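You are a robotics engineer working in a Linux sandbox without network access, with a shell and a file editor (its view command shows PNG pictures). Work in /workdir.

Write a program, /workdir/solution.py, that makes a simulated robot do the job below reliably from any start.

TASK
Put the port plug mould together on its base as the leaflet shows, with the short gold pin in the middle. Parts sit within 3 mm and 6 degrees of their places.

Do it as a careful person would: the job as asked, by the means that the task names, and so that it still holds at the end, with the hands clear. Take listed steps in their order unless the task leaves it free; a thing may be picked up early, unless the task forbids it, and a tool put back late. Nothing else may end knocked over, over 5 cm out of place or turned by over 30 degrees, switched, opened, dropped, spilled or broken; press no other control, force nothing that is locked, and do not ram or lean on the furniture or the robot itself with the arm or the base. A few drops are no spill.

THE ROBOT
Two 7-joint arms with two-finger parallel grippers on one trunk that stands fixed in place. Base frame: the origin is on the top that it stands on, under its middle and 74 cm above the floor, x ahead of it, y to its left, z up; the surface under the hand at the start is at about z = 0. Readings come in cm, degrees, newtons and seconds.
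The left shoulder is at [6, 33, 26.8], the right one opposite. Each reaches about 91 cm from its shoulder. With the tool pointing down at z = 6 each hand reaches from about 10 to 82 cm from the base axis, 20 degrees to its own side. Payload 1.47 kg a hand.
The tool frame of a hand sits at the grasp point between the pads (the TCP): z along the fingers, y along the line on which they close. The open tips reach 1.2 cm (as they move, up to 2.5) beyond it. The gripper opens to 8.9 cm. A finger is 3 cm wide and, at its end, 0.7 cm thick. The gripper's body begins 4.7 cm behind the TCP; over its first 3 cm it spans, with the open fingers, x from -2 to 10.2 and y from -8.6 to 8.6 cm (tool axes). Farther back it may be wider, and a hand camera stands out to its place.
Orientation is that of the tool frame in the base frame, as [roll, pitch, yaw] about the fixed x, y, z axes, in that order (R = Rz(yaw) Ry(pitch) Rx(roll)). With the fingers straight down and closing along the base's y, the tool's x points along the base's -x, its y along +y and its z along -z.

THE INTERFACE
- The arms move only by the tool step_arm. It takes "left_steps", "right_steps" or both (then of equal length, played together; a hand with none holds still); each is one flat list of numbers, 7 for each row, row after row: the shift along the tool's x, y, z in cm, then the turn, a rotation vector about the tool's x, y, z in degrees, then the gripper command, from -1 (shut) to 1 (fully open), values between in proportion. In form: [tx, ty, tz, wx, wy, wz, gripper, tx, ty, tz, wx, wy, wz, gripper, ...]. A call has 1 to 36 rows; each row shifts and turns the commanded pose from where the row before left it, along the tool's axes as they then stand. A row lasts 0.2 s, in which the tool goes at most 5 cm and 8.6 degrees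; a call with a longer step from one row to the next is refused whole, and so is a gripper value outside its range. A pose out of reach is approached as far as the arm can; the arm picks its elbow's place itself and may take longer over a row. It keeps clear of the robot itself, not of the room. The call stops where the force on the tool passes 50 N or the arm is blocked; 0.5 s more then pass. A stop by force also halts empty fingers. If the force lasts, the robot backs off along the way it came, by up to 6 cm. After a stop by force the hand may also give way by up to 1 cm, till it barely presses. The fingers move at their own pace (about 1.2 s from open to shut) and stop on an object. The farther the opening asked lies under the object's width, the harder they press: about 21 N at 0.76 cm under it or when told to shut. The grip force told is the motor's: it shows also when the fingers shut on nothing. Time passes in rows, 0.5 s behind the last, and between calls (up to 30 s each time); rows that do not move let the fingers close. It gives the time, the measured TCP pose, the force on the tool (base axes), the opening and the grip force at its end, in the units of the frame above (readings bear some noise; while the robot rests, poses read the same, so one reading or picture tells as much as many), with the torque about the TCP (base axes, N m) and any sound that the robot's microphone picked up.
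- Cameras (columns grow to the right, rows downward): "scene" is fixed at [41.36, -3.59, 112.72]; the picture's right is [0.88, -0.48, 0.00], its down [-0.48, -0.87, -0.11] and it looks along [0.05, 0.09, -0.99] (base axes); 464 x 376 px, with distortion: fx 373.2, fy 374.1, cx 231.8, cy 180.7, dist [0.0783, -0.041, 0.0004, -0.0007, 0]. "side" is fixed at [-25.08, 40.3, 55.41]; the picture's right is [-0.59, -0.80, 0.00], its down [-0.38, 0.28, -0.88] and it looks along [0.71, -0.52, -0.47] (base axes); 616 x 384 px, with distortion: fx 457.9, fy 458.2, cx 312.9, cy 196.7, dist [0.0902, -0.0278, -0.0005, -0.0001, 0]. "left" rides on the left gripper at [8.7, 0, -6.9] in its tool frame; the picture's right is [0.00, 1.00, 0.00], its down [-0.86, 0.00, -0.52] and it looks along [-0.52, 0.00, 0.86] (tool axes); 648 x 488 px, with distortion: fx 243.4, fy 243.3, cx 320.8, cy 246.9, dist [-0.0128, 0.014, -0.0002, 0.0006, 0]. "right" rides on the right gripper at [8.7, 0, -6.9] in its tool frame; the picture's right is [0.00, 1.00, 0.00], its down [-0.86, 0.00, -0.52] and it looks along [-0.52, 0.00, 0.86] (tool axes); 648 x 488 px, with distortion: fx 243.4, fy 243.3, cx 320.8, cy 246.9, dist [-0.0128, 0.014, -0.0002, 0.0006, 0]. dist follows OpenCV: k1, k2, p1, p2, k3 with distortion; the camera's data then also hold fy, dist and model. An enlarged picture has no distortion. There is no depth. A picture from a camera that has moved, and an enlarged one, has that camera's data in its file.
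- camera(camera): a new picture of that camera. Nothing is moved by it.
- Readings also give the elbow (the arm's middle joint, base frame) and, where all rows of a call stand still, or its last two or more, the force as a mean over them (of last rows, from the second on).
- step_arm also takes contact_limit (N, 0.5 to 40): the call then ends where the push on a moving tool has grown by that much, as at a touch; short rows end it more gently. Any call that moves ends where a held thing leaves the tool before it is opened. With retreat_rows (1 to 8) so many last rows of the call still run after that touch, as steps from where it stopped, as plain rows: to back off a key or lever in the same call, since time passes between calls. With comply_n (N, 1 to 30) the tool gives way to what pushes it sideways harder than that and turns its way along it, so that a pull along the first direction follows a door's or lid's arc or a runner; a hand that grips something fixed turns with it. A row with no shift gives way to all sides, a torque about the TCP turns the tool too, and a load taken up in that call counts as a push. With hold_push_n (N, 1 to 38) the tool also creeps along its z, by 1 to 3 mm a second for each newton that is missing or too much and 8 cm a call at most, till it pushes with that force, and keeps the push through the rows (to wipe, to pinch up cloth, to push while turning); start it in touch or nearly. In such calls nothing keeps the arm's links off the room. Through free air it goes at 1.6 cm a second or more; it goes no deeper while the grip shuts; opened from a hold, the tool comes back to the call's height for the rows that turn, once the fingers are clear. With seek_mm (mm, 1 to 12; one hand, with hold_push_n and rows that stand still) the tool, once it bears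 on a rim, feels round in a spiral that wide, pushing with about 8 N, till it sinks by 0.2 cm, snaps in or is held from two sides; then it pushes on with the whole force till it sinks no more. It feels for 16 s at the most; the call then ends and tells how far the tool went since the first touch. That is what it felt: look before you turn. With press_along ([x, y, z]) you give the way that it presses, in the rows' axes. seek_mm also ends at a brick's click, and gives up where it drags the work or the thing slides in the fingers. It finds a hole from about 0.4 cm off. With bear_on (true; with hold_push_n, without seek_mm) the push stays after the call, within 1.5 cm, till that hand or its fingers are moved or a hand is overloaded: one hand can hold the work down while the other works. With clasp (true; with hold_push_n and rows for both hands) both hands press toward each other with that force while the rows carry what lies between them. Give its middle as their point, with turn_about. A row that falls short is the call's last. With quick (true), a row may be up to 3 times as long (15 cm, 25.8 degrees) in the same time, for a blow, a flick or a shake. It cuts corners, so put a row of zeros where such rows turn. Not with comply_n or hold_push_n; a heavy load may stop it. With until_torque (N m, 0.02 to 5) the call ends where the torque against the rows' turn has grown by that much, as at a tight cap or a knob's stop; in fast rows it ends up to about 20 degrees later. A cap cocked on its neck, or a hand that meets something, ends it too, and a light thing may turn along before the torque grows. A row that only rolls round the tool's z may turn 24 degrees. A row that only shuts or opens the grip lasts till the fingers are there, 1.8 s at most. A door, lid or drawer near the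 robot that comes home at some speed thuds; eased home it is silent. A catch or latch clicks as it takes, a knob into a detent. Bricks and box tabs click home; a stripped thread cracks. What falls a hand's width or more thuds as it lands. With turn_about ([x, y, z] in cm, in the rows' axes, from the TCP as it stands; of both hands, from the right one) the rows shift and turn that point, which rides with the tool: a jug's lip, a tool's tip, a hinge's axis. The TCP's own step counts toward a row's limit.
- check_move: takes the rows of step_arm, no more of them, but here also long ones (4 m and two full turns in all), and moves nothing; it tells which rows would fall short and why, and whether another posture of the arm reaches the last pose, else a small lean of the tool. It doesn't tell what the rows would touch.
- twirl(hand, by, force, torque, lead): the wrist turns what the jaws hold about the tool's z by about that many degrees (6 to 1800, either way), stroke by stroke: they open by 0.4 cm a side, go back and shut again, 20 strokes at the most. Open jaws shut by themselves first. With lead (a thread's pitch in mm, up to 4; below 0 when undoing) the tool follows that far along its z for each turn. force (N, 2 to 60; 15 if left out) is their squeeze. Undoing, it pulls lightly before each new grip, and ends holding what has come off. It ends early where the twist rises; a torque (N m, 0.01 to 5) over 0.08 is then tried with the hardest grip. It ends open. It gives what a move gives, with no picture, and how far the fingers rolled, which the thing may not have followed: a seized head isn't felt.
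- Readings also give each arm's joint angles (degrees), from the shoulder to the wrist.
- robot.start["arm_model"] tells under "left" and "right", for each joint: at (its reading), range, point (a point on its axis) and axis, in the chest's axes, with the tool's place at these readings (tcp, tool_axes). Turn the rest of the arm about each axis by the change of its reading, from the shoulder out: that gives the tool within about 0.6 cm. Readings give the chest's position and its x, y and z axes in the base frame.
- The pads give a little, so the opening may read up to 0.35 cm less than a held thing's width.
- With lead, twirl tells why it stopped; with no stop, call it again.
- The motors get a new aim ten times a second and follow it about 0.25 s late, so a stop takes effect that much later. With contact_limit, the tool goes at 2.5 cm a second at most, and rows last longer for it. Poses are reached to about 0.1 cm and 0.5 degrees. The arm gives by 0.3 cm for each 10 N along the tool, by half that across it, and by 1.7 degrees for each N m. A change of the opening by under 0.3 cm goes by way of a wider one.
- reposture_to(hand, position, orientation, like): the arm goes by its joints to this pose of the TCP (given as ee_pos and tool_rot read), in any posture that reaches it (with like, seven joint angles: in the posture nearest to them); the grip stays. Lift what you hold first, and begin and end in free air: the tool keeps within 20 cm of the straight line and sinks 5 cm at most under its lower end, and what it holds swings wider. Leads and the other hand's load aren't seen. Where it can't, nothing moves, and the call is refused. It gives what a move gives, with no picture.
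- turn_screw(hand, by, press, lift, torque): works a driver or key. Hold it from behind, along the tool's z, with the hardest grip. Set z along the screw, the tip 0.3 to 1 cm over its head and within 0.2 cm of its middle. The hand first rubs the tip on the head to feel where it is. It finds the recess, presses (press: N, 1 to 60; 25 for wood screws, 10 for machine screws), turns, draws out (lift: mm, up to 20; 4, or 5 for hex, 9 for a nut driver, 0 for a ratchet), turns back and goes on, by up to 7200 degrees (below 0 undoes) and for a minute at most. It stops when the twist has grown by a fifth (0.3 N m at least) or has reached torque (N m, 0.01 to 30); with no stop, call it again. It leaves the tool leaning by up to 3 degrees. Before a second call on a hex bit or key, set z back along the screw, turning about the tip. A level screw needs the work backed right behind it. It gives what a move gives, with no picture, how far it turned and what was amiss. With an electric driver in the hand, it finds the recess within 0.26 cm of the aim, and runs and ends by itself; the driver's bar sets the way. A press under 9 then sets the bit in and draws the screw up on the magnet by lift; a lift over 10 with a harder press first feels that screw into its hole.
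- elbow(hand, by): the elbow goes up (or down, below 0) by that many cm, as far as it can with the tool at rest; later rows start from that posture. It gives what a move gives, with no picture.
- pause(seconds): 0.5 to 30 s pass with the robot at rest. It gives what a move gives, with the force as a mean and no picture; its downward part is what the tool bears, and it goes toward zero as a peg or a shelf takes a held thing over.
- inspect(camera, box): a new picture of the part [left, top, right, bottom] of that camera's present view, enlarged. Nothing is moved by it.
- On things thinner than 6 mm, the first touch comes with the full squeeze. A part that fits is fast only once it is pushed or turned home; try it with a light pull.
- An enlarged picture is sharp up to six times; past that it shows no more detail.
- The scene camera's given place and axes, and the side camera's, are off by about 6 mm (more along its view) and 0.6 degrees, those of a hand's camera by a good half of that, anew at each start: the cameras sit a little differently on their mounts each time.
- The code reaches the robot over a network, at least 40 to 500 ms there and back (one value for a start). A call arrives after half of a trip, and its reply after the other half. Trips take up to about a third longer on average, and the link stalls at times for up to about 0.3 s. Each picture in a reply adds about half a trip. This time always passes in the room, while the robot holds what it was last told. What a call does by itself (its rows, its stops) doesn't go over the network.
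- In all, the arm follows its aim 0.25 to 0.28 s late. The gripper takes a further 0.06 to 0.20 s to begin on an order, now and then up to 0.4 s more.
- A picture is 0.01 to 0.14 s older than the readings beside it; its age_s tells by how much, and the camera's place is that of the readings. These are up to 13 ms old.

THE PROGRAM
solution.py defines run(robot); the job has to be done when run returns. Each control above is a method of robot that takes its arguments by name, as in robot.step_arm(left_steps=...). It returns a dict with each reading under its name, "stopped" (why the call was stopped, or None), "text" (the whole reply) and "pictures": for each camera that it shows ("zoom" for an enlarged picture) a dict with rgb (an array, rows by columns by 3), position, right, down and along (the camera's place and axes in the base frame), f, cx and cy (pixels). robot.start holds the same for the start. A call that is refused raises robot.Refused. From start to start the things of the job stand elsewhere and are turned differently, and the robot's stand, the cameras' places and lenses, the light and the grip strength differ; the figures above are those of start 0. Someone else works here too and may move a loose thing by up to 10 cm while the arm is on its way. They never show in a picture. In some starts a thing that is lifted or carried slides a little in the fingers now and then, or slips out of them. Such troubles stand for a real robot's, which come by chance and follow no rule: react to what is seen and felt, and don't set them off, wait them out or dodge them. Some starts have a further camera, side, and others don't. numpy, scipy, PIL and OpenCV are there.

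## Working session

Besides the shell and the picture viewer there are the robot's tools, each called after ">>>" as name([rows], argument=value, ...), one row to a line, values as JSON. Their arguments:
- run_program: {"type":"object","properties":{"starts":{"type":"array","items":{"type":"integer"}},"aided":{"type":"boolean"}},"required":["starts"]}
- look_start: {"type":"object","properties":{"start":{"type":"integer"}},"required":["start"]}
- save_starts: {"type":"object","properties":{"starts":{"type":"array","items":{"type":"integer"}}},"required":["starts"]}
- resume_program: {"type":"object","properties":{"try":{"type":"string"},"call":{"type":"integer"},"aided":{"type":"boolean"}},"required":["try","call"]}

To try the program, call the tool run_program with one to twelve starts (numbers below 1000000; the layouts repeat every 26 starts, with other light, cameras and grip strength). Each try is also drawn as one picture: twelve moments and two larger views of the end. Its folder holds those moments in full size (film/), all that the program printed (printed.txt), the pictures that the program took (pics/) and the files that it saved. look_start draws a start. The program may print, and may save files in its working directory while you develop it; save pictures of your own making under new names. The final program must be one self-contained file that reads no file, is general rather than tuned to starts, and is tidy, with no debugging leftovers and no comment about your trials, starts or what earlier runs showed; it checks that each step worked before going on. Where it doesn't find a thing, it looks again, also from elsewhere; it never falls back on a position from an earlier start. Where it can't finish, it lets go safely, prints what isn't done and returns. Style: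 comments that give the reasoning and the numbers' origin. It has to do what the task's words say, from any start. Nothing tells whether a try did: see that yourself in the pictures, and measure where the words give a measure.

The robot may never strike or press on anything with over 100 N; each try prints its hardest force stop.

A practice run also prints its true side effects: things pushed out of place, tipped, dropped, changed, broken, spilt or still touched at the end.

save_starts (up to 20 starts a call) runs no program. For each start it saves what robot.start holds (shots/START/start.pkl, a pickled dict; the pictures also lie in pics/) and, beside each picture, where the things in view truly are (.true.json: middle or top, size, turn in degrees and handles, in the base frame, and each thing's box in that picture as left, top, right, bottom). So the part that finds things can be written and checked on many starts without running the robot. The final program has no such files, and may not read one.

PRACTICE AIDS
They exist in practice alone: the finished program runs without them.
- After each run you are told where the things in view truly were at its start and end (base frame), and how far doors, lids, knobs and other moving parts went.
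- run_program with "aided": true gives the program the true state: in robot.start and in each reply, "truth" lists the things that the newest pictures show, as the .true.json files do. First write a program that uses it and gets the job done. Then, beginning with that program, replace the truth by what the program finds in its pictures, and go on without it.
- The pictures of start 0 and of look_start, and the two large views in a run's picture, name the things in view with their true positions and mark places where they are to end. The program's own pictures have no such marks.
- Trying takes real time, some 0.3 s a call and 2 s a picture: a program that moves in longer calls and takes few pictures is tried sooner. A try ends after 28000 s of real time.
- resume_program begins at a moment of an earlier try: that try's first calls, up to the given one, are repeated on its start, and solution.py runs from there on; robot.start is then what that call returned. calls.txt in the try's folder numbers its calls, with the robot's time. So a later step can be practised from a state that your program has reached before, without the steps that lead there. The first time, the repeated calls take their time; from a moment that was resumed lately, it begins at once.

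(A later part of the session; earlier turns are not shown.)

```bash
cd /workdir; cat src/10_geometry.py src/20_parts.py src/25_body.py
```

```text
import contextlib
import functools
import itertools
import math

import cv2
import numpy as np
from scipy.spatial.transform import Rotation


# ---------------------------------------------------------------------------
# Poses: 4 x 4 matrices in the robot's base frame, in cm and degrees
# ---------------------------------------------------------------------------

def frame(rotation=None, place=(0, 0, 0)):
    pose = np.eye(4)
    if rotation is not None:
        pose[:3, :3] = rotation
    pose[:3, 3] = place
    return pose


def shift(x=0.0, y=0.0, z=0.0):
    return frame(place=(x, y, z))


def turn(axis, degrees):
    i = "xyz".index(axis)
    j, k = (i + 1) % 3, (i + 2) % 3
    pose = np.eye(4)
    pose[j, j] = pose[k, k] = math.cos(math.radians(degrees))
    pose[k, j] = math.sin(math.radians(degrees))
    pose[j, k] = -pose[k, j]
    return pose


def flat(x, y, yaw=0.0, z=0.0):
    return shift(x, y, z) @ turn("z", yaw)


def inverse(pose):
    return frame(pose[:3, :3].T, -pose[:3, :3].T @ pose[:3, 3])


def moved(pose, points):
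    return np.asarray(points, float) @ pose[:3, :3].T + pose[:3, 3]


def nudged(pose, step, pivot):
    """The pose shifted by step[:3] and turned by step[3:] (radians) about the pivot."""
    spin = cv2.Rodrigues(np.array(step[3:], float))[0]
    return frame(spin, pivot + step[:3] - spin @ pivot) @ pose


def twist(rotation):
    """Rotation vector in degrees."""
    return Rotation.from_matrix(rotation[..., :3, :3]).as_rotvec(degrees=True)


def yaw_of(pose):
    return math.degrees(math.atan2(pose[1, 0], pose[0, 0]))


def lean_of(pose):
    return math.degrees(math.acos(np.clip(pose[2, 2], -1, 1)))


def wrapped(degrees, period=360):
    return (degrees + period / 2) % period - period / 2


def length(vectors):
    return np.linalg.norm(vectors, axis=-1)


def grid(*axes):
    return np.stack(np.meshgrid(*axes, indexing="ij"), -1).reshape(-1, len(axes))


def spaced(low, high, step):
    return np.linspace(low, high, int(math.ceil((high - low) / step)) + 1)


def cross(a, b):
    """np.cross, without its overhead on small arrays."""
    i, j = [1, 2, 0], [2, 0, 1]
    return a[..., i] * b[..., j] - a[..., j] * b[..., i]


class Shape:
    """Solids that hide and block things, and the edges that show on them.

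    boxes: x0, x1, y0, y1, z0, z1     rods: x, y, radius, z0, z1
    balls: x, y, z, radius            rims: x, y, radius, z (circles that show)
    hoops: radius, z, the wire's radius (rings of round wire about the z axis, which show but hide nothing)
    """

    def __init__(self, boxes=(), rods=(), balls=(), rims=(), hoops=()):
        self.boxes = np.array(boxes, float).reshape(-1, 3, 2)
        self.rods = np.array(rods, float).reshape(-1, 5)
        self.balls = np.array(balls, float).reshape(-1, 4)
        self.rims, self.hoops = list(rims), list(hoops)
        self._creases = self._corners = self._skin = None

    @staticmethod
    def _along(a, b, count):
        a, b = np.array(a, float), np.array(b, float)
        share = (np.arange(count)[:, None] + 1) / (count + 1)
        return np.hstack([a + share * (b - a), np.tile((b - a) / length(b - a), (count, 1))])

    @staticmethod
    def _round(x, y, radius, z):
        t = np.linspace(0, 2 * np.pi, 16 if radius < 0.6 else 32, endpoint=False)
        c, s, zero = np.cos(t), np.sin(t), 0 * t
        return np.column_stack([x + radius * c, y + radius * s, z + zero, -s, c, zero])

    def edges(self, eye):
        """Points on the edges, seen from the eye, and the edges' directions there."""
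        if self._creases is None:
            lines = [(a, b) for box in self.boxes for a, b in itertools.combinations(grid(*box), 2) if np.sum(a != b) == 1]
            self._creases = [self._along(a, b, int(np.clip(2.5 * math.dist(a, b), 3, 30))) for a, b in lines]
            self._creases += [self._round(*rim) for rim in self.rims]
        parts = list(self._creases)
        for radius, z, wire in self.hoops:
            core = self._round(0, 0, radius, z)
            aside = cross(core[:, 3:], eye - core[:, :3])
            aside = np.hstack([wire * aside / length(aside)[:, None], 0 * aside])
            parts += [core + aside, core - aside]
        for x, y, radius, z0, z1 in self.rods:
            away = math.hypot(eye[0] - x, eye[1] - y)
            # A very short rod stands for a chamfer, which has no straight sides.
            if away > 2 * radius and z1 - z0 > 0.35:
                toward, side = math.atan2(eye[1] - y, eye[0] - x), math.acos(radius / away)
                for t in (toward + side, toward - side):
                    at = (x + radius * math.cos(t), y + radius * math.sin(t))
                    parts.append(self._along((*at, z0), (*at, z1), int(np.clip(4 * (z1 - z0), 3, 16))))
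        parts = np.vstack(parts)
        return parts[:, :3], parts[:, 3:]

    def hides(self, points, eye, grow=0.0):
        """Which of the points lie behind or inside a solid, seen from the eye."""
        start, way = points[:, None], (eye - points)[:, None] + 1e-9
        hidden = np.zeros(len(points), bool)
        if len(self.boxes):
            a, b = (self.boxes[:, :, 0] - grow - start) / way, (self.boxes[:, :, 1] + grow - start) / way
            enter, leave = np.minimum(a, b).max(2), np.maximum(a, b).min(2)
            hidden |= (np.maximum(enter, 0) < np.minimum(leave, 1)).any(1)
        if len(self.rods):
            off, speed = start[..., :2] - self.rods[:, :2], (way[..., :2] ** 2).sum(2)
            nearest = -(off * way[..., :2]).sum(2) / speed
            half = np.sqrt(np.maximum(nearest ** 2 - ((off ** 2).sum(2) - (self.rods[:, 2] + grow) ** 2) / speed, 0))
            a = (self.rods[:, 3] - grow - start[..., 2]) / way[..., 2]
            b = (self.rods[:, 4] + grow - start[..., 2]) / way[..., 2]
            enter = np.maximum(nearest - half, np.minimum(a, b))
            leave = np.minimum(nearest + half, np.maximum(a, b))
            hidden |= (np.maximum(enter, 0) < np.minimum(leave, 1)).any(1)
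        if len(self.balls):
            off = self.balls[:, :3] - start
            share = np.clip((off * way).sum(2) / (way ** 2).sum(2), 0, 1)
            hidden |= (length(off - share[..., None] * way) < self.balls[:, 3] + grow).any(1)
        return hidden

    def distance(self, points):
        """How far each point is from the nearest solid (below 0 inside it)."""
        points = np.asarray(points)[..., None, :]
        nearest = np.full(points.shape[:-2], np.inf)
        overs = []
        if len(self.boxes):
            overs.append(np.maximum(self.boxes[:, :, 0] - points, points - self.boxes[:, :, 1]))
        if len(self.rods):
            height = np.maximum(self.rods[:, 3] - points[..., 2], points[..., 2] - self.rods[:, 4])
            overs.append(np.stack([length(points[..., :2] - self.rods[:, :2]) - self.rods[:, 2], height], -1))
        for over in overs:
            nearest = np.minimum(nearest, (length(np.maximum(over, 0)) + np.minimum(over.max(-1), 0)).min(-1))
        if len(self.balls):
            nearest = np.minimum(nearest, (length(points - self.balls[:, :3]) - self.balls[:, 3]).min(-1))
        return nearest

    def corners(self):
        """The corners of the boxes, and twelve points round each end of each rod."""
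        if self._corners is None:
            t = np.arange(12) * np.pi / 6
            self._corners = np.vstack([grid(*box) for box in self.boxes] + [
                np.column_stack([x + radius * np.cos(t), y + radius * np.sin(t), z + 0 * t])
                for x, y, radius, *ends in self.rods for z in ends])
        return self._corners

    def skin(self):
        """Points on the surface, closer together than a finger is thick (0.7 cm)."""
        if self._skin is None:
            parts = []
            for box in self.boxes:
                points = grid(*[spaced(low, high, 0.65) for low, high in box])
                parts.append(points[((points == box[:, 0]) | (points == box[:, 1])).any(1)])
            for x, y, radius, z0, z1 in self.rods:
                t, z = grid(spaced(0, 2 * np.pi, min(0.5 / radius, np.pi / 4))[1:], spaced(z0, z1, 0.65)).T
                parts.append(np.column_stack([x + radius * np.cos(t), y + radius * np.sin(t), z]))
            self._skin = np.vstack(parts)
        return self._skin


class Thing:
    """A shape at a pose."""

    def __init__(self, shape, pose=None):
        self.shape, self.pose = shape, np.eye(4) if pose is None else pose

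    def hides(self, points, eye, grow=0.0):
        back = inverse(self.pose)
        return self.shape.hides(moved(back, points), moved(back, eye), grow)

    def distance(self, points):
        return self.shape.distance(moved(inverse(self.pose), points))


# ---------------------------------------------------------------------------
# The kit. Sizes were measured on close pictures from a calibrated hand camera.
# Each thing's origin is the middle of its foot; x is the mould's long way.
# ---------------------------------------------------------------------------

# Tints as log(R/G), log(B/G), log brightness. WOOD is the table's usual one; the
# others are relative to the table's in the same picture, in light and in shade.
WOOD = np.array([0.21, -0.29])
COLOURS = {
    "wood": [(0, 0, 0), (0.03, -0.03, -0.6), (-0.06, 0.1, 0.1)],
    "dark": [(-0.19, 0.3, -1.0)],
    "grey": [(-0.19, 0.28, -0.2)],
    "white": [(-0.19, 0.26, 0.35)],
    "blue": [(-0.7, 0.77, 0), (-0.45, 0.6, 0)],
    "green": [(-0.72, -0.11, -0.3), (-0.45, 0.0, -0.2)],
    "red": [(0.76, 0.14, 0), (0.45, 0.2, 0)],
    "yellow": [(0.03, -0.7, 0), (0.03, -1.2, -0.2)],
    "copper": [(0.3, -0.3, -0.2), (0.6, -0.5, -0.6)],
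}
METAL = ("dark", "grey", "white")
# How far a hand camera may sit off its given place: cm, then radians.
MOUNT_ERROR = np.array([0.3, 0.3, 0.5, 0.006, 0.006, 0.006])

PILLARS = [(x, y) for x in (-6.2, 6.2) for y in (-1.7, 1.7)]
GUIDES = [(-3.7, 0), (3.7, 0)]
CAVITIES = [(-2.0, 0), (2.0, 0)]
MIDDLE = [(0, 0)]
PILLAR_TOP = 11.2


class Kind:
    """What a part looks like, and how it is held: across its y, by its top."""

    def __init__(self, name, shape, colours, width=0.0, bite=0.0):
        self.name, self.shape, self.colours = name, shape, colours
        self.width = width    # between the pads
        self.bite = bite      # how far the finger tips reach down its sides
        corners = shape.corners()
        self.height = corners[:, 2].max()
        self.radius = length(corners[:, :2]).max()
        self.round = not len(shape.boxes)
        # How it may rest: standing, and for a tall part also lying, with its middle as low as can be.
        self.rests = [np.eye(4)]
        if self.height > 1.5 * corners[:, 0].max() > 0.5:
            tipped = [turn("y", angle) @ shift(z=-self.height / 2) for angle in range(75, 106)]
            self.rests.append(shift(z=min(-moved(pose, corners)[:, 2].min() for pose in tipped))
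                              @ max(tipped, key=lambda pose: moved(pose, corners)[:, 2].min()))


class Part(Thing):
    def __init__(self, kind, pose, foot=0.0):
        super().__init__(kind.shape, pose)
        self.kind = kind
        self.foot = foot    # the height over the table of what it rests on

    @property
    def upright(self):
        return lean_of(self.pose) < 45

    @property
    def middle(self):
        return moved(self.pose, (0, 0, self.kind.height / 2))

    def resting(self):
        """Its pose, brought to the height at which it ought to rest."""
        return shift(z=self.foot - moved(self.pose, self.shape.corners())[:, 2].min()) @ self.pose

    def twins(self):
        """The resting poses that are all one for this part, with its y level."""
        if self.upright:
            return [self.resting() @ turn("z", yaw) for yaw in range(0, 360, 15 if self.kind.round else 180)]
        flips = (0, 180) if self.kind in (SPRING, SPACER) else (0,)
        return [nudged(self.resting(), np.radians([0, 0, 0, 0, 0, yaw]), self.middle) for yaw in flips]


def holes(places, radius, z):
    return [(x, y, radius, z) for x, y in places]


def plate(name, size, colours, bores, bite):
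    x, y, z = size
    rims = [rim for places, radius in bores for rim in holes(places, radius, z)]
    return Kind(name, Shape([(-x / 2, x / 2, -y / 2, y / 2, 0, z)], rims=rims), colours, y, bite)


def pin(name, height, colours):
    shape = Shape(rods=[(0, 0, 0.7, 0, 0.4), (0, 0, 0.4, 0.4, height - 0.3), (0, 0, 0.26, height - 0.3, height)],
                  rims=[(0, 0, 0.7, 0.4), (0, 0, 0.27, height)])
    return Kind(name, shape, colours, 0.8, 1.9)


# The base's edges are bevelled, so its outline shows a little lower than its top.
BASE = Kind("base", Shape(
    [(-9.94, 9.94, -4.7, 4.7, 0, 1.44)],
    rods=[(x, y, 0.49, 1.6, 10.5) for x, y in PILLARS] + [(x, y, 0.39, 1.6, 5.4) for x, y in GUIDES]
    + [(x, y, 0.29, PILLAR_TOP - 0.3, PILLAR_TOP) for x, y in PILLARS],
    rims=holes(PILLARS, 0.295, PILLAR_TOP) + holes(GUIDES, 0.23, 5.88)), METAL)
RACK_HOLES = [(x, 0) for x in (-6.75, -2.25, 2.25, 6.75)]
RACK_FLOOR = 2.6
RACK = plate("pin rack", (18.05, 4.44, 4.0), ("white", "grey"), [(RACK_HOLES, 0.75)], 0)
# The leaflet is an A3 board that leans back over its flat foot; its origin is on its front edge.
LEAFLET = Shape([(-21, 21, 0, 30.2, -0.1, 0)])
LEAFLET_STANCE = shift(z=0.25) @ turn("x", 90 - 28.8)
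LEAFLET_FOOT = Shape([(-21, 21, 0, 18.5, 0, 0.25)])
# The base is screwed to the table. In its frame, with y toward the leaflet, the top runs between
# these corners; the wall rises behind the high y, and a partition beyond the low x.
TABLE_LOW, TABLE_HIGH = np.array([-61.5, -39.4]), np.array([61.5, 49.2])

EJECTOR = plate("ejector plate", (9.4, 5.6, 1.2), ("dark", "grey"), [(GUIDES, 0.45), (CAVITIES + MIDDLE, 0.75)], 1.0)
GOLD_PIN = pin("gold pin", 5.6, ("yellow", "copper"))
STEEL_PIN = pin("ejector pin", 6.8, METAL)
RETAINER = plate("retainer plate", (9.4, 5.6, 1.0), ("blue",), [(GUIDES + CAVITIES + MIDDLE, 0.445)], 0.82)
SPRING = Kind("spring", Shape(rods=[(0, 0, 0.755, 0, 2.02)], rims=[(0, 0, 0.8, 0.16)], hoops=[(0.655, 2.1, 0.115)]),
              ("yellow",), 1.54, 1.15)
SPACER = plate("spacer block", (2.6, 5.6, 4.6), METAL, [([(0, -1.7), (0, 1.7)], 0.57)], 1.4)
CORE = plate("core plate", (15, 5.6, 1.8), ("white", "grey"), [(PILLARS, 0.55), (MIDDLE, 0.44), (CAVITIES, 1.03)], 1.5)
INSERT = Kind("core insert", Shape(rods=[(0, 0, 1.0, 0, 0.8), (0, 0, 0.83, 0.8, 1.88), (0, 0, 0.69, 1.88, 2.0)],
                                   rims=[(0, 0, 1.0, 0.16), (0, 0, 1.0, 0.8), (0, 0, 0.7, 2.0), (0, 0, 0.455, 2.0)]),
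              ("copper",), 1.66, 0.9)
CAVITY = plate("cavity plate", (15, 5.6, 2.2), ("green",), [(PILLARS, 0.565), (MIDDLE, 0.665)], 1.8)
COVER = plate("cover plate", (15, 5.6, 1.2), ("red",), [(PILLARS, 0.565), (MIDDLE, 0.665)], 1.0)
BUSH = Kind("sprue bush", Shape(rods=[(0, 0, 0.6, 0, 3.4), (0, 0, 1.29, 3.4, 4.46), (0, 0, 1.14, 4.46, 4.6)],
                                rims=[(0, 0, 1.29, 3.4), (0, 0, 1.15, 4.6), (0, 0, 0.345, 4.6)]),
            METAL, 2.6, 1.0)
RING = Kind("locating ring", Shape(rods=[(0, 0, 2.48, 0, 1.15)], rims=[(0, 0, 2.45, 1.15), (0, 0, 1.46, 1.15)]),
            ("dark", "grey"), 5.0, 0.95)


class Step:
    """One part's seat: x along its host's long way, and heights over the table.

    The host is the thing whose holes or pins say where the part must go; entry is the
    height of the part's foot at which it first meets them.
    """

    def __init__(self, kind, x, foot, entry, host=BASE):
        self.kind, self.x, self.foot, self.entry, self.host = kind, x, foot, entry, host


# The leaflet's order. The gold pin goes in before the longer two, which would stand in the fingers' way.
STEPS = [
    Step(EJECTOR, 0, 1.6, 5.9),
    Step(GOLD_PIN, 0, 2.4, 2.8, EJECTOR),
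    Step(STEEL_PIN, -2.0, 2.4, 2.8, EJECTOR), Step(STEEL_PIN, 2.0, 2.4, 2.8, EJECTOR),
    Step(RETAINER, 0, 2.8, 9.2, EJECTOR),
    Step(SPRING, -3.7, 3.8, 5.9), Step(SPRING, 3.7, 3.8, 5.9),
    Step(SPACER, -6.2, 1.6, PILLAR_TOP), Step(SPACER, 6.2, 1.6, PILLAR_TOP),
    Step(CORE, 0, 6.2, PILLAR_TOP),
    Step(INSERT, -2.0, 7.2, 9.2, CORE), Step(INSERT, 2.0, 7.2, 9.2, CORE),
    Step(CAVITY, 0, 8.0, PILLAR_TOP),
    Step(COVER, 0, 10.2, PILLAR_TOP),
    Step(BUSH, 0, 8.0, 11.4, COVER),
    Step(RING, 0, 11.4, 12.6, BUSH),
]


# ---------------------------------------------------------------------------
# The robot's body, measured on pictures of it from the fixed cameras
# ---------------------------------------------------------------------------

HANDS = ("left", "right")
FULL_OPENING = 8.88
WRIST = 24.7    # from the TCP back to the flange's axis crossing
WRIST_REACH = 72.2    # from the shoulder to that crossing, at the most
# Balls that cover the right arm with all joints at 0 (the left is its mirror image):
# the link they ride on (0 is the fixed foot), x, y, z from the shoulder, radius.
ARM_BALLS = np.array([
    (0, 0, 0, -24, 6.3), (0, 0, 0, -19, 5.4), (0, 0, 0, -14, 5.4), (0, 0, 0, -8, 5.4),
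    (1, 0, 0, 0, 5.5), (1, 0, -2, 0, 5.5),
    (2, 0, 7.5, 0, 5.5), (2, 0, 7, 5, 5.2), (2, 0, 4, 10, 5), (2, 0, 8, 14, 4.2), (2, 0, 0, 14, 5),
    (3, 0, 0, 20, 5), (3, 2.5, 0, 25, 5), (3, 5.25, 0, 29.3, 5), (3, 5.25, 2, 29.3, 5),
    (4, 5.25, -7, 29.3, 5), (4, 3, -6.5, 34, 5), (4, -2.5, 0, 36, 4.8), (4, -1, -3, 39, 4.5), (4, -2.5, 0, 43, 4.5),
    (5, -2.5, 0, 48, 4.5), (5, -2.5, -3, 52, 4), (5, -2.5, -7, 57, 3.2), (5, -2.5, -7, 63.5, 3.8),
    (6, -2.5, 0, 63.5, 4.8), (6, -10.1, 0, 63.5, 4.8), (6, -10.1, 0, 69, 4.8)])
# Between the arms stands a mast on a round foot and a bracket; it leans away from the table.
MAST = Shape([(-4, 7.35, -2.65, 2.65, 8.8, 10.9), (-3.7, 3.7, -3.1, 3.1, 4.5, 6.4)],
             rods=[(0, 0, 5.0, 0, 4.5), (0, 0, 2.8, 6.4, 8.8), (-7.3, 0, 3.9, 7.5, 12.3)],
             balls=[(-0.3 - 0.26 * rise, 0, 11 + rise, max(2.1, rise / 9)) for rise in range(0, 76, 2)])


def finger_tips(opening):
    """How far the tips reach beyond the TCP: each finger swings on a 5.5 cm link."""
    return math.sqrt(5.5 ** 2 - (opening / 2 - 0.9) ** 2) - 2.97


def gripper(opening):
    """The hand's shape in the tool frame."""
    y, tip = opening / 2, finger_tips(opening)
    finger = [(-1.6, 1.6, y, y + 0.7, tip - 4.1, tip),                    # pad
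              (-0.9, 0.9, y + 0.7, y + 1.3, tip - 4.1, tip - 0.9),        # its back
              (-1.5, 1.5, y + 0.3, y + 2.5, tip - 5.6, tip - 3.7),        # knuckles
              (-1.5, 1.5, y + 0.3, y + 3.9, tip - 8.5, tip - 5.2)]
    mirrored = [(x0, x1, -y1, -y0, z0, z1) for x0, x1, y0, y1, z0, z1 in finger]
    body = [(-2.0, 2.0, -5.0, 5.0, -7.7, -4.7), (-3.0, 3.0, -5.6, 5.6, -10.5, -7.7), (-3.8, 3.8, -5.6, 5.6, -17, -10.5),
            (-5.7, -3.6, -1.7, 1.7, -12.6, -8.2), (3.0, 8.0, -1.2, 1.2, -12.6, -8.4),    # a plug, the camera's strut
            (7.6, 8.6, -1.25, 1.25, -9.6, -7.0), (8.6, 11.0, -1.25, 1.25, -9.6, -6.3)]   # the camera
    return Shape(finger + mirrored + body)


def fingers_and_nose(opening):
    """The part of the hand that its own camera can see."""
    return Shape(gripper(opening).boxes[:9])


class Chain:
    """One arm's kinematics, for many postures at once (n x 7 joint angles)."""

    def __init__(self, start, hand):
        model = start["arm_model"][hand]
        chest = frame(np.array(start["chest axes"], float).T, start["chest position"])
        self.at, self.range = np.array(model["at"], float), np.array(model["range"], float)
        self.points = moved(chest, model["point"])
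        self.axes = np.array(model["axis"]) @ chest[:3, :3].T
        self.axes /= length(self.axes)[:, None]
        self.skews = np.array([np.cross(np.eye(3), axis) for axis in self.axes])
        self.rest = chest @ frame(Rotation.from_matrix(np.array(model["tool_axes"]).T).as_matrix(), model["tcp"])
        self.shoulder, self.side = self.points[0], 1 if hand == "right" else -1
        self.refused = np.zeros((0, 7))    # postures that the controller would not take
        self.link_of, self.radii = ARM_BALLS[:, 0].astype(int), ARM_BALLS[:, 4]
        centres = np.column_stack([ARM_BALLS[:, 1:4] * (1, self.side, 1) + self.shoulder, np.ones(len(ARM_BALLS))])
        self.centres = np.linalg.solve(self.links(np.zeros((1, 7)))[0, self.link_of], centres[..., None])

    def links(self, postures):
        """How the foot and each link have moved from where the model describes them."""
        angles = np.radians(postures - self.at)[..., None, None]
        joints = np.tile(np.eye(4), (len(postures), 8, 1, 1))
        spins = np.eye(3) + np.sin(angles) * self.skews + (1 - np.cos(angles)) * (self.skews @ self.skews)
        joints[:, 1:, :3, :3] = spins
        joints[:, 1:, :3, 3] = self.points - (spins @ self.points[..., None])[..., 0]
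        for i in range(2, 8):
            joints[:, i] = joints[:, i - 1] @ joints[:, i]
        return joints

    def refuse(self, *postures):
        self.refused = np.vstack([self.refused, *postures])

    def tools(self, postures):
        return self.links(postures)[:, 7] @ self.rest

    def balls(self, postures):
        return (self.links(postures)[:, self.link_of] @ self.centres)[..., :3, 0]

    def solve(self, goals, postures, swivel=True):
        """Postures near the given ones that reach the goals, and which of them do.

        Without swivel the third joint stays as given, which settles the elbow's place.
        """
        postures = np.array(postures, float)
        busy = np.arange(len(postures))
        # Stay 8 degrees off the joints' ends, where the controller swings the elbow about.
        low, high = self.range[:, 0] + 8, self.range[:, 1] - 8
        for _ in range(40):
            links = self.links(postures[busy])
            tools = links[:, 7] @ self.rest
            # A radian weighs as much as 30 cm, about the hand's length.
            errors = np.hstack([goals[busy, :3, 3] - tools[:, :3, 3],
                                30 * np.radians(twist(goals[busy, :3, :3] @ tools[:, :3, :3].transpose(0, 2, 1)))])
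            open_ = length(errors) > 0.02
            busy, links, tools, errors = busy[open_], links[open_, :7], tools[open_], errors[open_]
            if not len(busy):
                break
            axes = (links[..., :3, :3] @ self.axes[..., None])[..., 0]
            points = (links[..., :3, :3] @ self.points[..., None])[..., 0] + links[..., :3, 3]
            effect = np.concatenate([cross(axes, tools[:, None, :3, 3] - points), 30 * axes], 2)
            effect[:, 2] *= swivel
            steps = (effect @ np.linalg.solve(effect.transpose(0, 2, 1) @ effect + np.eye(6), errors[..., None]))[..., 0]
            steps /= np.maximum(1, np.abs(steps).max(1, keepdims=True) / 0.4)
            postures[busy] = np.clip(postures[busy] + np.degrees(steps), low, high)
        return postures, ~np.isin(np.arange(len(postures)), busy)

    def guesses(self, goals, swivel):
        """Elbow-up postures that face the goals, to start solving from."""
        wrists = goals[:, :3, 3] - WRIST * goals[:, :3, 2] - self.shoulder
        facing = np.degrees(np.arctan2(wrists[:, 1], wrists[:, 0]))
        # The last joint reads 0 with the camera on the hand's far side; the tool's y tells its heading.
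        heading = np.degrees(np.arctan2(goals[:, 0, 1], -goals[:, 1, 1]))
        out = length(wrists[:, :2])
        postures = np.zeros((len(goals), 7))
        postures[:, 0] = facing * self.side - swivel
        postures[:, 1] = np.interp(out, (10, 40, 70), (-45, 0, 60))
        postures[:, 2] = swivel
        postures[:, 3] = np.interp(out, (10, 40, 70), (165, 125, 50))
        postures[:, 5] = 60
        postures[:, 6] = wrapped(facing - heading) * self.side
        return postures
```

```bash
cd /workdir; cat src/30_vision.py
```

```text
# ---------------------------------------------------------------------------
# Seeing: colour says where a thing may be, its edges say exactly where it is
# ---------------------------------------------------------------------------

class View:
    """One picture as that of an ideal pinhole camera, with what stood in its way."""

    def __init__(self, picture, mount, blockers, wood=None):
        self.told = frame(Rotation.from_matrix(np.column_stack(
            [picture["right"], picture["down"], picture["along"]])).as_matrix(), picture["position"])
        self.pose = self.told @ mount
        self.blockers = list(blockers)
        self.f = float(picture["f"])
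        # The given centre counts from a pixel's corner, OpenCV from its middle.
        self.centre = np.array([picture["cx"], picture["cy"]], float) - 0.5
        self.rgb = np.ascontiguousarray(picture["rgb"])
        self.size = np.array(self.rgb.shape[1::-1])
        if np.any(picture.get("dist", 0)):
            real, ideal = (np.array([[self.f, 0, self.centre[0]], [0, fy, self.centre[1]], [0, 0, 1]])
                           for fy in (picture.get("fy", self.f), self.f))
            maps = cv2.initUndistortRectifyMap(real, np.array(picture["dist"], float), None, ideal,
                                               tuple(int(n) for n in self.size), cv2.CV_32FC1)
            self.rgb = cv2.remap(self.rgb, *maps, cv2.INTER_CUBIC, borderMode=cv2.BORDER_REPLICATE)
        self._wood, self._slopes, self._colours, self._covered = wood, {}, None, None

    @property
    def eye(self):
        return self.pose[:3, 3]

    def project(self, points):
        """Pixels of the points, and which of them fall inside the picture."""
        local = (points - self.eye) @ self.pose[:3, :3]
        pixels = self.f * local[..., :2] / np.maximum(local[..., 2:], 1e-3) + self.centre
        return pixels, (local[..., 2] > 1) & (pixels > 2).all(-1) & (pixels < self.size - 3).all(-1)

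    def zoom_at(self, point):
        """Pixels for each cm at that point."""
        return self.f / max((point - self.eye) @ self.pose[:3, 2], 1)

    def flow(self, points):
        """How each point's pixel moves with the point: n x 2 x 3."""
        local = (points - self.eye) @ self.pose[:3, :3]
        axes = self.pose[:3, :3].T
        return (axes[:2] - (local[:, :2] / local[:, 2:])[..., None] * axes[2]) * (self.f / local[:, 2, None, None])

    def sees(self, points, others=()):
        seen = self.project(points)[1]
        # The robot's outline is known to some mm only, the measured things' exactly.
        for things, grow in ((self.blockers, 0.1), (others, -0.02)):
            for thing in things:
                seen[seen] = ~thing.hides(points[seen], self.eye, grow)
        return seen

    def slopes(self, blur=0.8):
        """Gradients of the three colours; the root evens out dark and bright parts."""
        if blur not in self._slopes:
            image = cv2.GaussianBlur(np.sqrt(self.rgb.astype(np.float32) + 8) * 20, (0, 0), blur)
            self._slopes[blur] = [cv2.Sobel(image, cv2.CV_32F, *way, scale=blur / 6.4) for way in ((1, 0), (0, 1))]
        return self._slopes[blur]

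    def tints(self):
        """log(R/G), log(B/G) and log brightness of each pixel."""
        image = cv2.GaussianBlur(self.rgb.astype(np.float32), (0, 0), 0.7) + 5
        red, green, blue = cv2.split(np.log(image))
        return cv2.merge([red - green, blue - green, np.log(image.mean(2))])

    @property
    def wood(self):
        """The table's tint in this picture: it stands for the camera's cast and exposure."""
        if self._wood is None or len(self._wood) < 3:
            tints = self.tints()[::4, ::4].reshape(-1, 3)
            tints = tints[tints[:, 2] > np.median(tints[:, 2]) - 0.5]
            usual, reaches = (WOOD, (0.2, 0.15, 0.1, 0.06)) if self._wood is None else (self._wood, (0.07,))
            found = np.append(usual, np.median(tints[:, 2]))
            for reach in reaches:
                near = length(tints[:, :2] - found[:2]) < reach
                if near.mean() > 0.02:
                    found = np.median(tints[near], 0)
            self._wood = found
        return self._wood

    def colours(self):
        """Each pixel's place in COLOURS."""
        if self._colours is None:
            tints = self.tints() - self.wood.astype(np.float32)
            nearest = np.full(tints.shape[:2], np.inf, np.float32)
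            self._colours = np.zeros(tints.shape[:2], np.uint8)
            for index, samples in enumerate(COLOURS.values()):
                for red, blue, bright in samples:
                    # Light changes brightness much more than tint, so brightness counts little.
                    gap = (tints[..., 0] - red) ** 2 + (tints[..., 1] - blue) ** 2 + 0.03 * (tints[..., 2] - bright) ** 2
                    self._colours[gap < nearest] = index
                    nearest = np.minimum(nearest, gap)
        return self._colours

    def coloured(self, points, names):
        """1 where a point shows one of these colours, 0 where another, NaN where it's unseen."""
        if self._covered is None:
            # One ray for each square of 6 pixels tells where the robot or the leaflet is in the way.
            rows, columns = (np.arange(2.5, n + 3, 6) for n in self.size[::-1])
            rays = np.insert((grid(rows, columns)[:, ::-1] - self.centre) / self.f, 2, 1, axis=1) @ self.pose[:3, :3].T
            ends = self.eye + rays * (self.eye[2] / np.maximum(-rays[:, 2:], 0.2))
            self._covered = np.zeros(len(ends), bool)
            for thing in self.blockers:
                self._covered[~self._covered] = thing.hides(ends[~self._covered], self.eye, 0.2)
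            self._covered = self._covered.reshape(len(rows), -1)
        pixels, inside = self.project(points)
        x, y = np.moveaxis(np.clip(np.rint(pixels), 0, self.size - 1).astype(int), -1, 0)
        wanted = np.array([name in names for name in COLOURS], np.float32)
        return np.where(inside & ~self._covered[y // 6, x // 6], wanted[self.colours()[y, x]], np.float32(np.nan))


def outline(thing, view, others=()):
    """The thing's edge points that the view sees: places, pixels and normals in the picture."""
    eye = moved(inverse(thing.pose), view.eye)
    local, along = thing.shape.edges(eye)
    points, along = moved(thing.pose, local), along @ thing.pose[:3, :3].T
    # An edge along the ground is blurred by its contact shadow, so it is left out.
    keep = ~thing.shape.hides(local, eye, -0.02) & ((local[:, 2] > 0.02) | (lean_of(thing.pose) > 45))
    keep &= points[:, 2] > 0.15
    keep[keep] = view.sees(points[keep], others)
    points, along = points[keep], along[keep]
    way = np.einsum("nij,nj->ni", view.flow(points), along)
    keep = length(way) > 0.15 * view.zoom_at(thing.pose[:3, 3])
    return points[keep], view.project(points[keep])[0], (way[:, ::-1] * (-1, 1))[keep] / length(way[keep])[:, None]


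def nearest_edges(view, pixels, normals, reach):
    """How far along each normal the best edge lies (in pixels), and whether there is one."""
    steps = np.arange(-math.ceil(reach) - 1, math.ceil(reach) + 1.1, 0.5)
    x, y = (pixels[:, :, None] + normals[:, :, None] * steps).astype(np.float32).transpose(1, 0, 2)
    gx, gy = (cv2.remap(slope, x, y, cv2.INTER_CUBIC) for slope in view.slopes())
    nx, ny = normals[:, None, :1], normals[:, None, 1:]
    across, along = length(gx * nx + gy * ny), length(gy * nx - gx * ny)
    before, here, after = across[:, :-2], across[:, 1:-1], across[:, 2:]
    # Grain makes slopes of up to about 2.5; a true edge is steeper and runs the right way.
    peak = (here >= before) & (here > after) & (here > 1.7 * along[:, 1:-1]) & (here > 2.5)
    best = (peak * np.sqrt(here) * np.exp(-1.4 * (steps[1:-1] / reach) ** 2)).argmax(1)
    pick = np.arange(len(pixels)), best
    before, here, after = before[pick], here[pick], after[pick]
    return steps[1:-1][best] + 0.25 * (before - after) / np.minimum(before - 2 * here + after, -1e-6), peak[pick]


def freedom(xy=0.0, z=0.0, lean=0.0, yaw=0.0):
    """How far (cm, degrees) a fit may take a pose from the expected one; 0 holds it."""
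    return np.maximum([xy, xy, z, math.radians(lean), math.radians(lean), math.radians(yaw)], 1e-6)


class Fit:
    """A pose found by its edges, and the share of the visible edges that bear it out."""

    def __init__(self, pose, share=0.0, count=0):
        self.pose, self.share, self.count = pose, share, count


def fit(thing, views, loose, others=(), reach=0.3, about=None, mount=None):
    """Draws the thing's edges onto those in the views, searching ever more narrowly.

    loose counts along and about the axes of the pose about (else level ones at the thing's foot).
    With a mount, the views' camera mount is fitted too, and changed in place.
    """
    now = Thing(thing.shape, thing.pose)
    about = shift(*thing.pose[:3, 3]) if about is None else about
    pivot, axes = about[:3, 3], about[:3, :3]
    stiff = 1 / np.concatenate([loose, MOUNT_ERROR if mount is not None else np.full(6, 1e-6)]) ** 2
    total = np.zeros(12)
    for narrowing in (1, 1, 0.5, 0.25, 0.12, 0.06, 0.06):
        rows, gaps, widths, count = [], [], [], 0
        for view in views:
            points, pixels, normals = outline(now, view, others)
            if len(points):
                # Bevels make the shapes uncertain by some 0.3 mm, however close the view.
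                width = np.clip(max(reach * narrowing, 0.06) * view.zoom_at(pivot), 2, 30)
                gap, found = nearest_edges(view, pixels, normals, width)
                pull = np.einsum("ni,nij->nj", normals, view.flow(points))
                rows.append(np.hstack([pull @ axes, cross(points - pivot, pull) @ axes, -pull @ view.pose[:3, :3],
                                       -cross(points - view.eye, pull) @ view.pose[:3, :3]])[found])
                gaps.append(gap[found])
                widths.append(np.full(found.sum(), width / 4))
                count += len(points)
        if sum(map(len, gaps)) < 6:
            return Fit(now.pose)
        rows, gaps, widths = np.vstack(rows), np.concatenate(gaps), np.concatenate(widths)
        step = np.zeros(12)
        for _ in range(5):
            # Neighbouring points err together, so each counts as if it were 5 widths uncertain.
            weighted = rows.T / (widths ** 2 + (gaps - rows @ step) ** 2) / 25
            step = np.linalg.solve(weighted @ rows + np.diag(stiff), weighted @ gaps - stiff * total)
        total += step
        now.pose = nudged(now.pose, np.append(axes @ step[:3], axes @ step[3:6]), pivot)
        if mount is not None:
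            mount[:] = mount @ nudged(np.eye(4), step[6:], np.zeros(3))
            for view in views:
                view.pose = view.told @ mount
    return Fit(now.pose, np.sum(np.abs(gaps - rows @ step) < 2.4 * widths) / count, count)


def snap(shape, poses, view, radius, others=()):
    """Slides each pose over a level disc and gives the few that lie best on the view's edges."""
    zoom = view.zoom_at(poses[0][:3, 3])
    size = length(shape.corners()[:, :2]).max()
    blur = next((b for b in (0.8, 1.6, 3.2) if b > zoom * min(radius, size) / 16), 6.4)
    gx, gy = view.slopes(blur)
    step = max(1.5 * blur / zoom, radius / 24)
    slides = grid(*[np.arange(-(radius // step), radius // step + 1) * step] * 2)
    slides = slides[length(slides) <= radius]
    scores = np.zeros((len(poses), len(slides)))
    for i, pose in enumerate(poses):
        points, pixels, normals = (a[::1 + len(a) // 150] for a in outline(Thing(shape, pose), view, others))
        if len(points) < 8:
            continue
        at = pixels[:, :, None] + view.flow(points)[:, :, :2] @ slides.T
        x, y = at.astype(np.float32).transpose(1, 0, 2)
        dx, dy = cv2.remap(gx, x, y, cv2.INTER_LINEAR), cv2.remap(gy, x, y, cv2.INTER_LINEAR)
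        nx, ny = normals.T.astype(np.float32)[:, :, None, None]
        across, along = ((dx * nx + dy * ny) ** 2).sum(2), ((dy * nx - dx * ny) ** 2).sum(2)
        # Any clear edge counts about 1, so that one glaring edge can't outvote the rest.
        scores[i] = ((across - along) / (across + along + 60)).sum(0) / (len(points) + 10)
    best, floor = [], max(0.7 * scores.max(), 0)
    while len(best) < 3 and scores.max() > floor:
        i, j = np.unravel_index(scores.argmax(), scores.shape)
        best.append(shift(*slides[j]) @ poses[i])
        scores[:, length(slides - slides[j]) < 2.5 * step] = 0
    return best or [poses[len(poses) // 2]]


def spots(kind, rest, view, low, high, most):
    """The level poses between low and high where the view shows a patch of the kind's colours and size.

    rest is the attitude in which it stands or lies on the table.
    """
    corners = moved(rest, kind.shape.corners())
    top = BASE.shape.boxes[0, 2, 1] if kind is BASE else corners[:, 2].max()
    upright_round = kind.round and lean_of(rest) < 1
    if kind.round and not upright_round:
        top /= 2
    cell = 0.25 if kind.radius < 3 else 0.5
    xs, ys = (np.arange(a, b, cell) for a, b in zip(low, high))
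    patch = view.coloured(grid(xs, ys, [top]), kind.colours).reshape(len(xs), len(ys))
    half = int((length(corners[:, :2]).max() + 1.5) / cell)
    best, best_yaw = np.zeros(patch.shape, np.float32), np.zeros(patch.shape)
    for yaw in [0] if upright_round else range(0, 360 if kind.round else 180, 15):
        inside = np.zeros((2 * half + 1,) * 2, np.uint8)
        hull = cv2.convexHull(np.rint(moved(turn("z", yaw), corners)[:, 1::-1] / cell + half).astype(np.int32))
        cv2.fillConvexPoly(inside, hull, 1)
        around = cv2.dilate(inside, np.ones((5, 5), np.uint8)) - inside
        # What is unseen counts a little against the patch, so a half hidden thing still shows.
        score = (cv2.filter2D(np.nan_to_num(patch, nan=0.3), -1, inside / inside.sum())
                 - 0.8 * cv2.filter2D(np.nan_to_num(patch, nan=0.4), -1, around / around.sum()))
        best_yaw[score > best] = yaw
        best = np.maximum(best, score)
    found = []
    while len(found) < most and best.max() > 0.2:
        i, j = np.unravel_index(best.argmax(), best.shape)
        found.append(flat(xs[i], ys[j], best_yaw[i, j]) @ rest)
        cv2.circle(best, (int(j), int(i)), int(max(1.5, kind.radius / 2) / cell), 0, -1)
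    return found


def settle(kind, pose, view, others=(), radius=2.0, swing=15):
    """From a rough pose on the table to a fitted one."""
    turns = [0] if kind.round and lean_of(pose) < 1 else spaced(-swing, swing, 30 / max(kind.radius, 4))
    poses = [nudged(pose, np.radians([0, 0, 0, 0, 0, a]), pose[:3, 3]) for a in turns]
    # Far out, the arm's readings err by up to 2 mm in height. The larger a thing, the better its size tells that.
    loose = freedom(xy=0.5, z=0.03 * kind.radius, yaw=5 * (len(poses) > 1))
    fits = [fit(Thing(kind.shape, pose), [view], loose, others, min(0.3, radius / 2))
            for pose in snap(kind.shape, poses, view, radius, others)]
    return max(fits, key=lambda found: found.share * found.count / (found.count + 20))


def colour_share(part, view, others=()):
    """How much of what the view shows of the part has its colours (NaN if it shows none of it)."""
    eye = moved(inverse(part.pose), view.eye)
    local = part.shape.skin()
    # Tops show the colour best; a part that isn't upright or has no top to speak of shows it all over.
    if part.upright and part.kind not in (GOLD_PIN, STEEL_PIN):
        local = local[local[:, 2] > part.kind.height - 0.3]
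    local = local[~part.shape.hides(local, eye, -0.02)] * (0.8, 0.8, 1)
    points = moved(part.pose, local)
    shown = view.coloured(points[view.sees(points, others)], part.kind.colours)
    shown = shown[~np.isnan(shown)]
    return shown.mean() if len(shown) > 2 else math.nan


def find_leaflet(base, views):
    """The front edge of the leaflet, which faces a long side of the base; None if it isn't seen."""
    board = moved(LEAFLET_STANCE, np.vstack([grid(spaced(-20, 20, 5), [1.2], [0]),
                                             grid([-20, -10, 0, 10, 20], [4, 8, 12, 16, 22, 28], [0])]))
    table = np.vstack([grid(spaced(-20, 20, 5), [-1.2], [0]),
                       moved(LEAFLET_STANCE, grid([-22.2, 22.2], [0.5, 2, 4, 6, 9, 12], [0]))])
    poses = np.array([base @ turn("z", side) @ flat(*place) for side in (0, 180)
                      for place in grid(spaced(-27, 27, 1.5), spaced(18, 32, 1), spaced(-12, 12, 3))])
    # Each point votes: the table's wood should show round the board, and not on it.
    votes = 0
    for view, (points, sign) in itertools.product(views, ((table, 1), (board, -1))):
        placed = points @ poses[:, :3, :3].transpose(0, 2, 1) + poses[:, None, :3, 3]
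        votes += sign * np.nansum(view.coloured(placed, ("wood",)) - 0.5, 1)
    rough = poses[votes.argmax()] @ LEAFLET_STANCE
    found = fit(Thing(LEAFLET, rough), views, freedom(xy=1, yaw=3), reach=1.5)
    return found.pose @ inverse(LEAFLET_STANCE) if votes.max() > 15 and found.count > 40 else None
```

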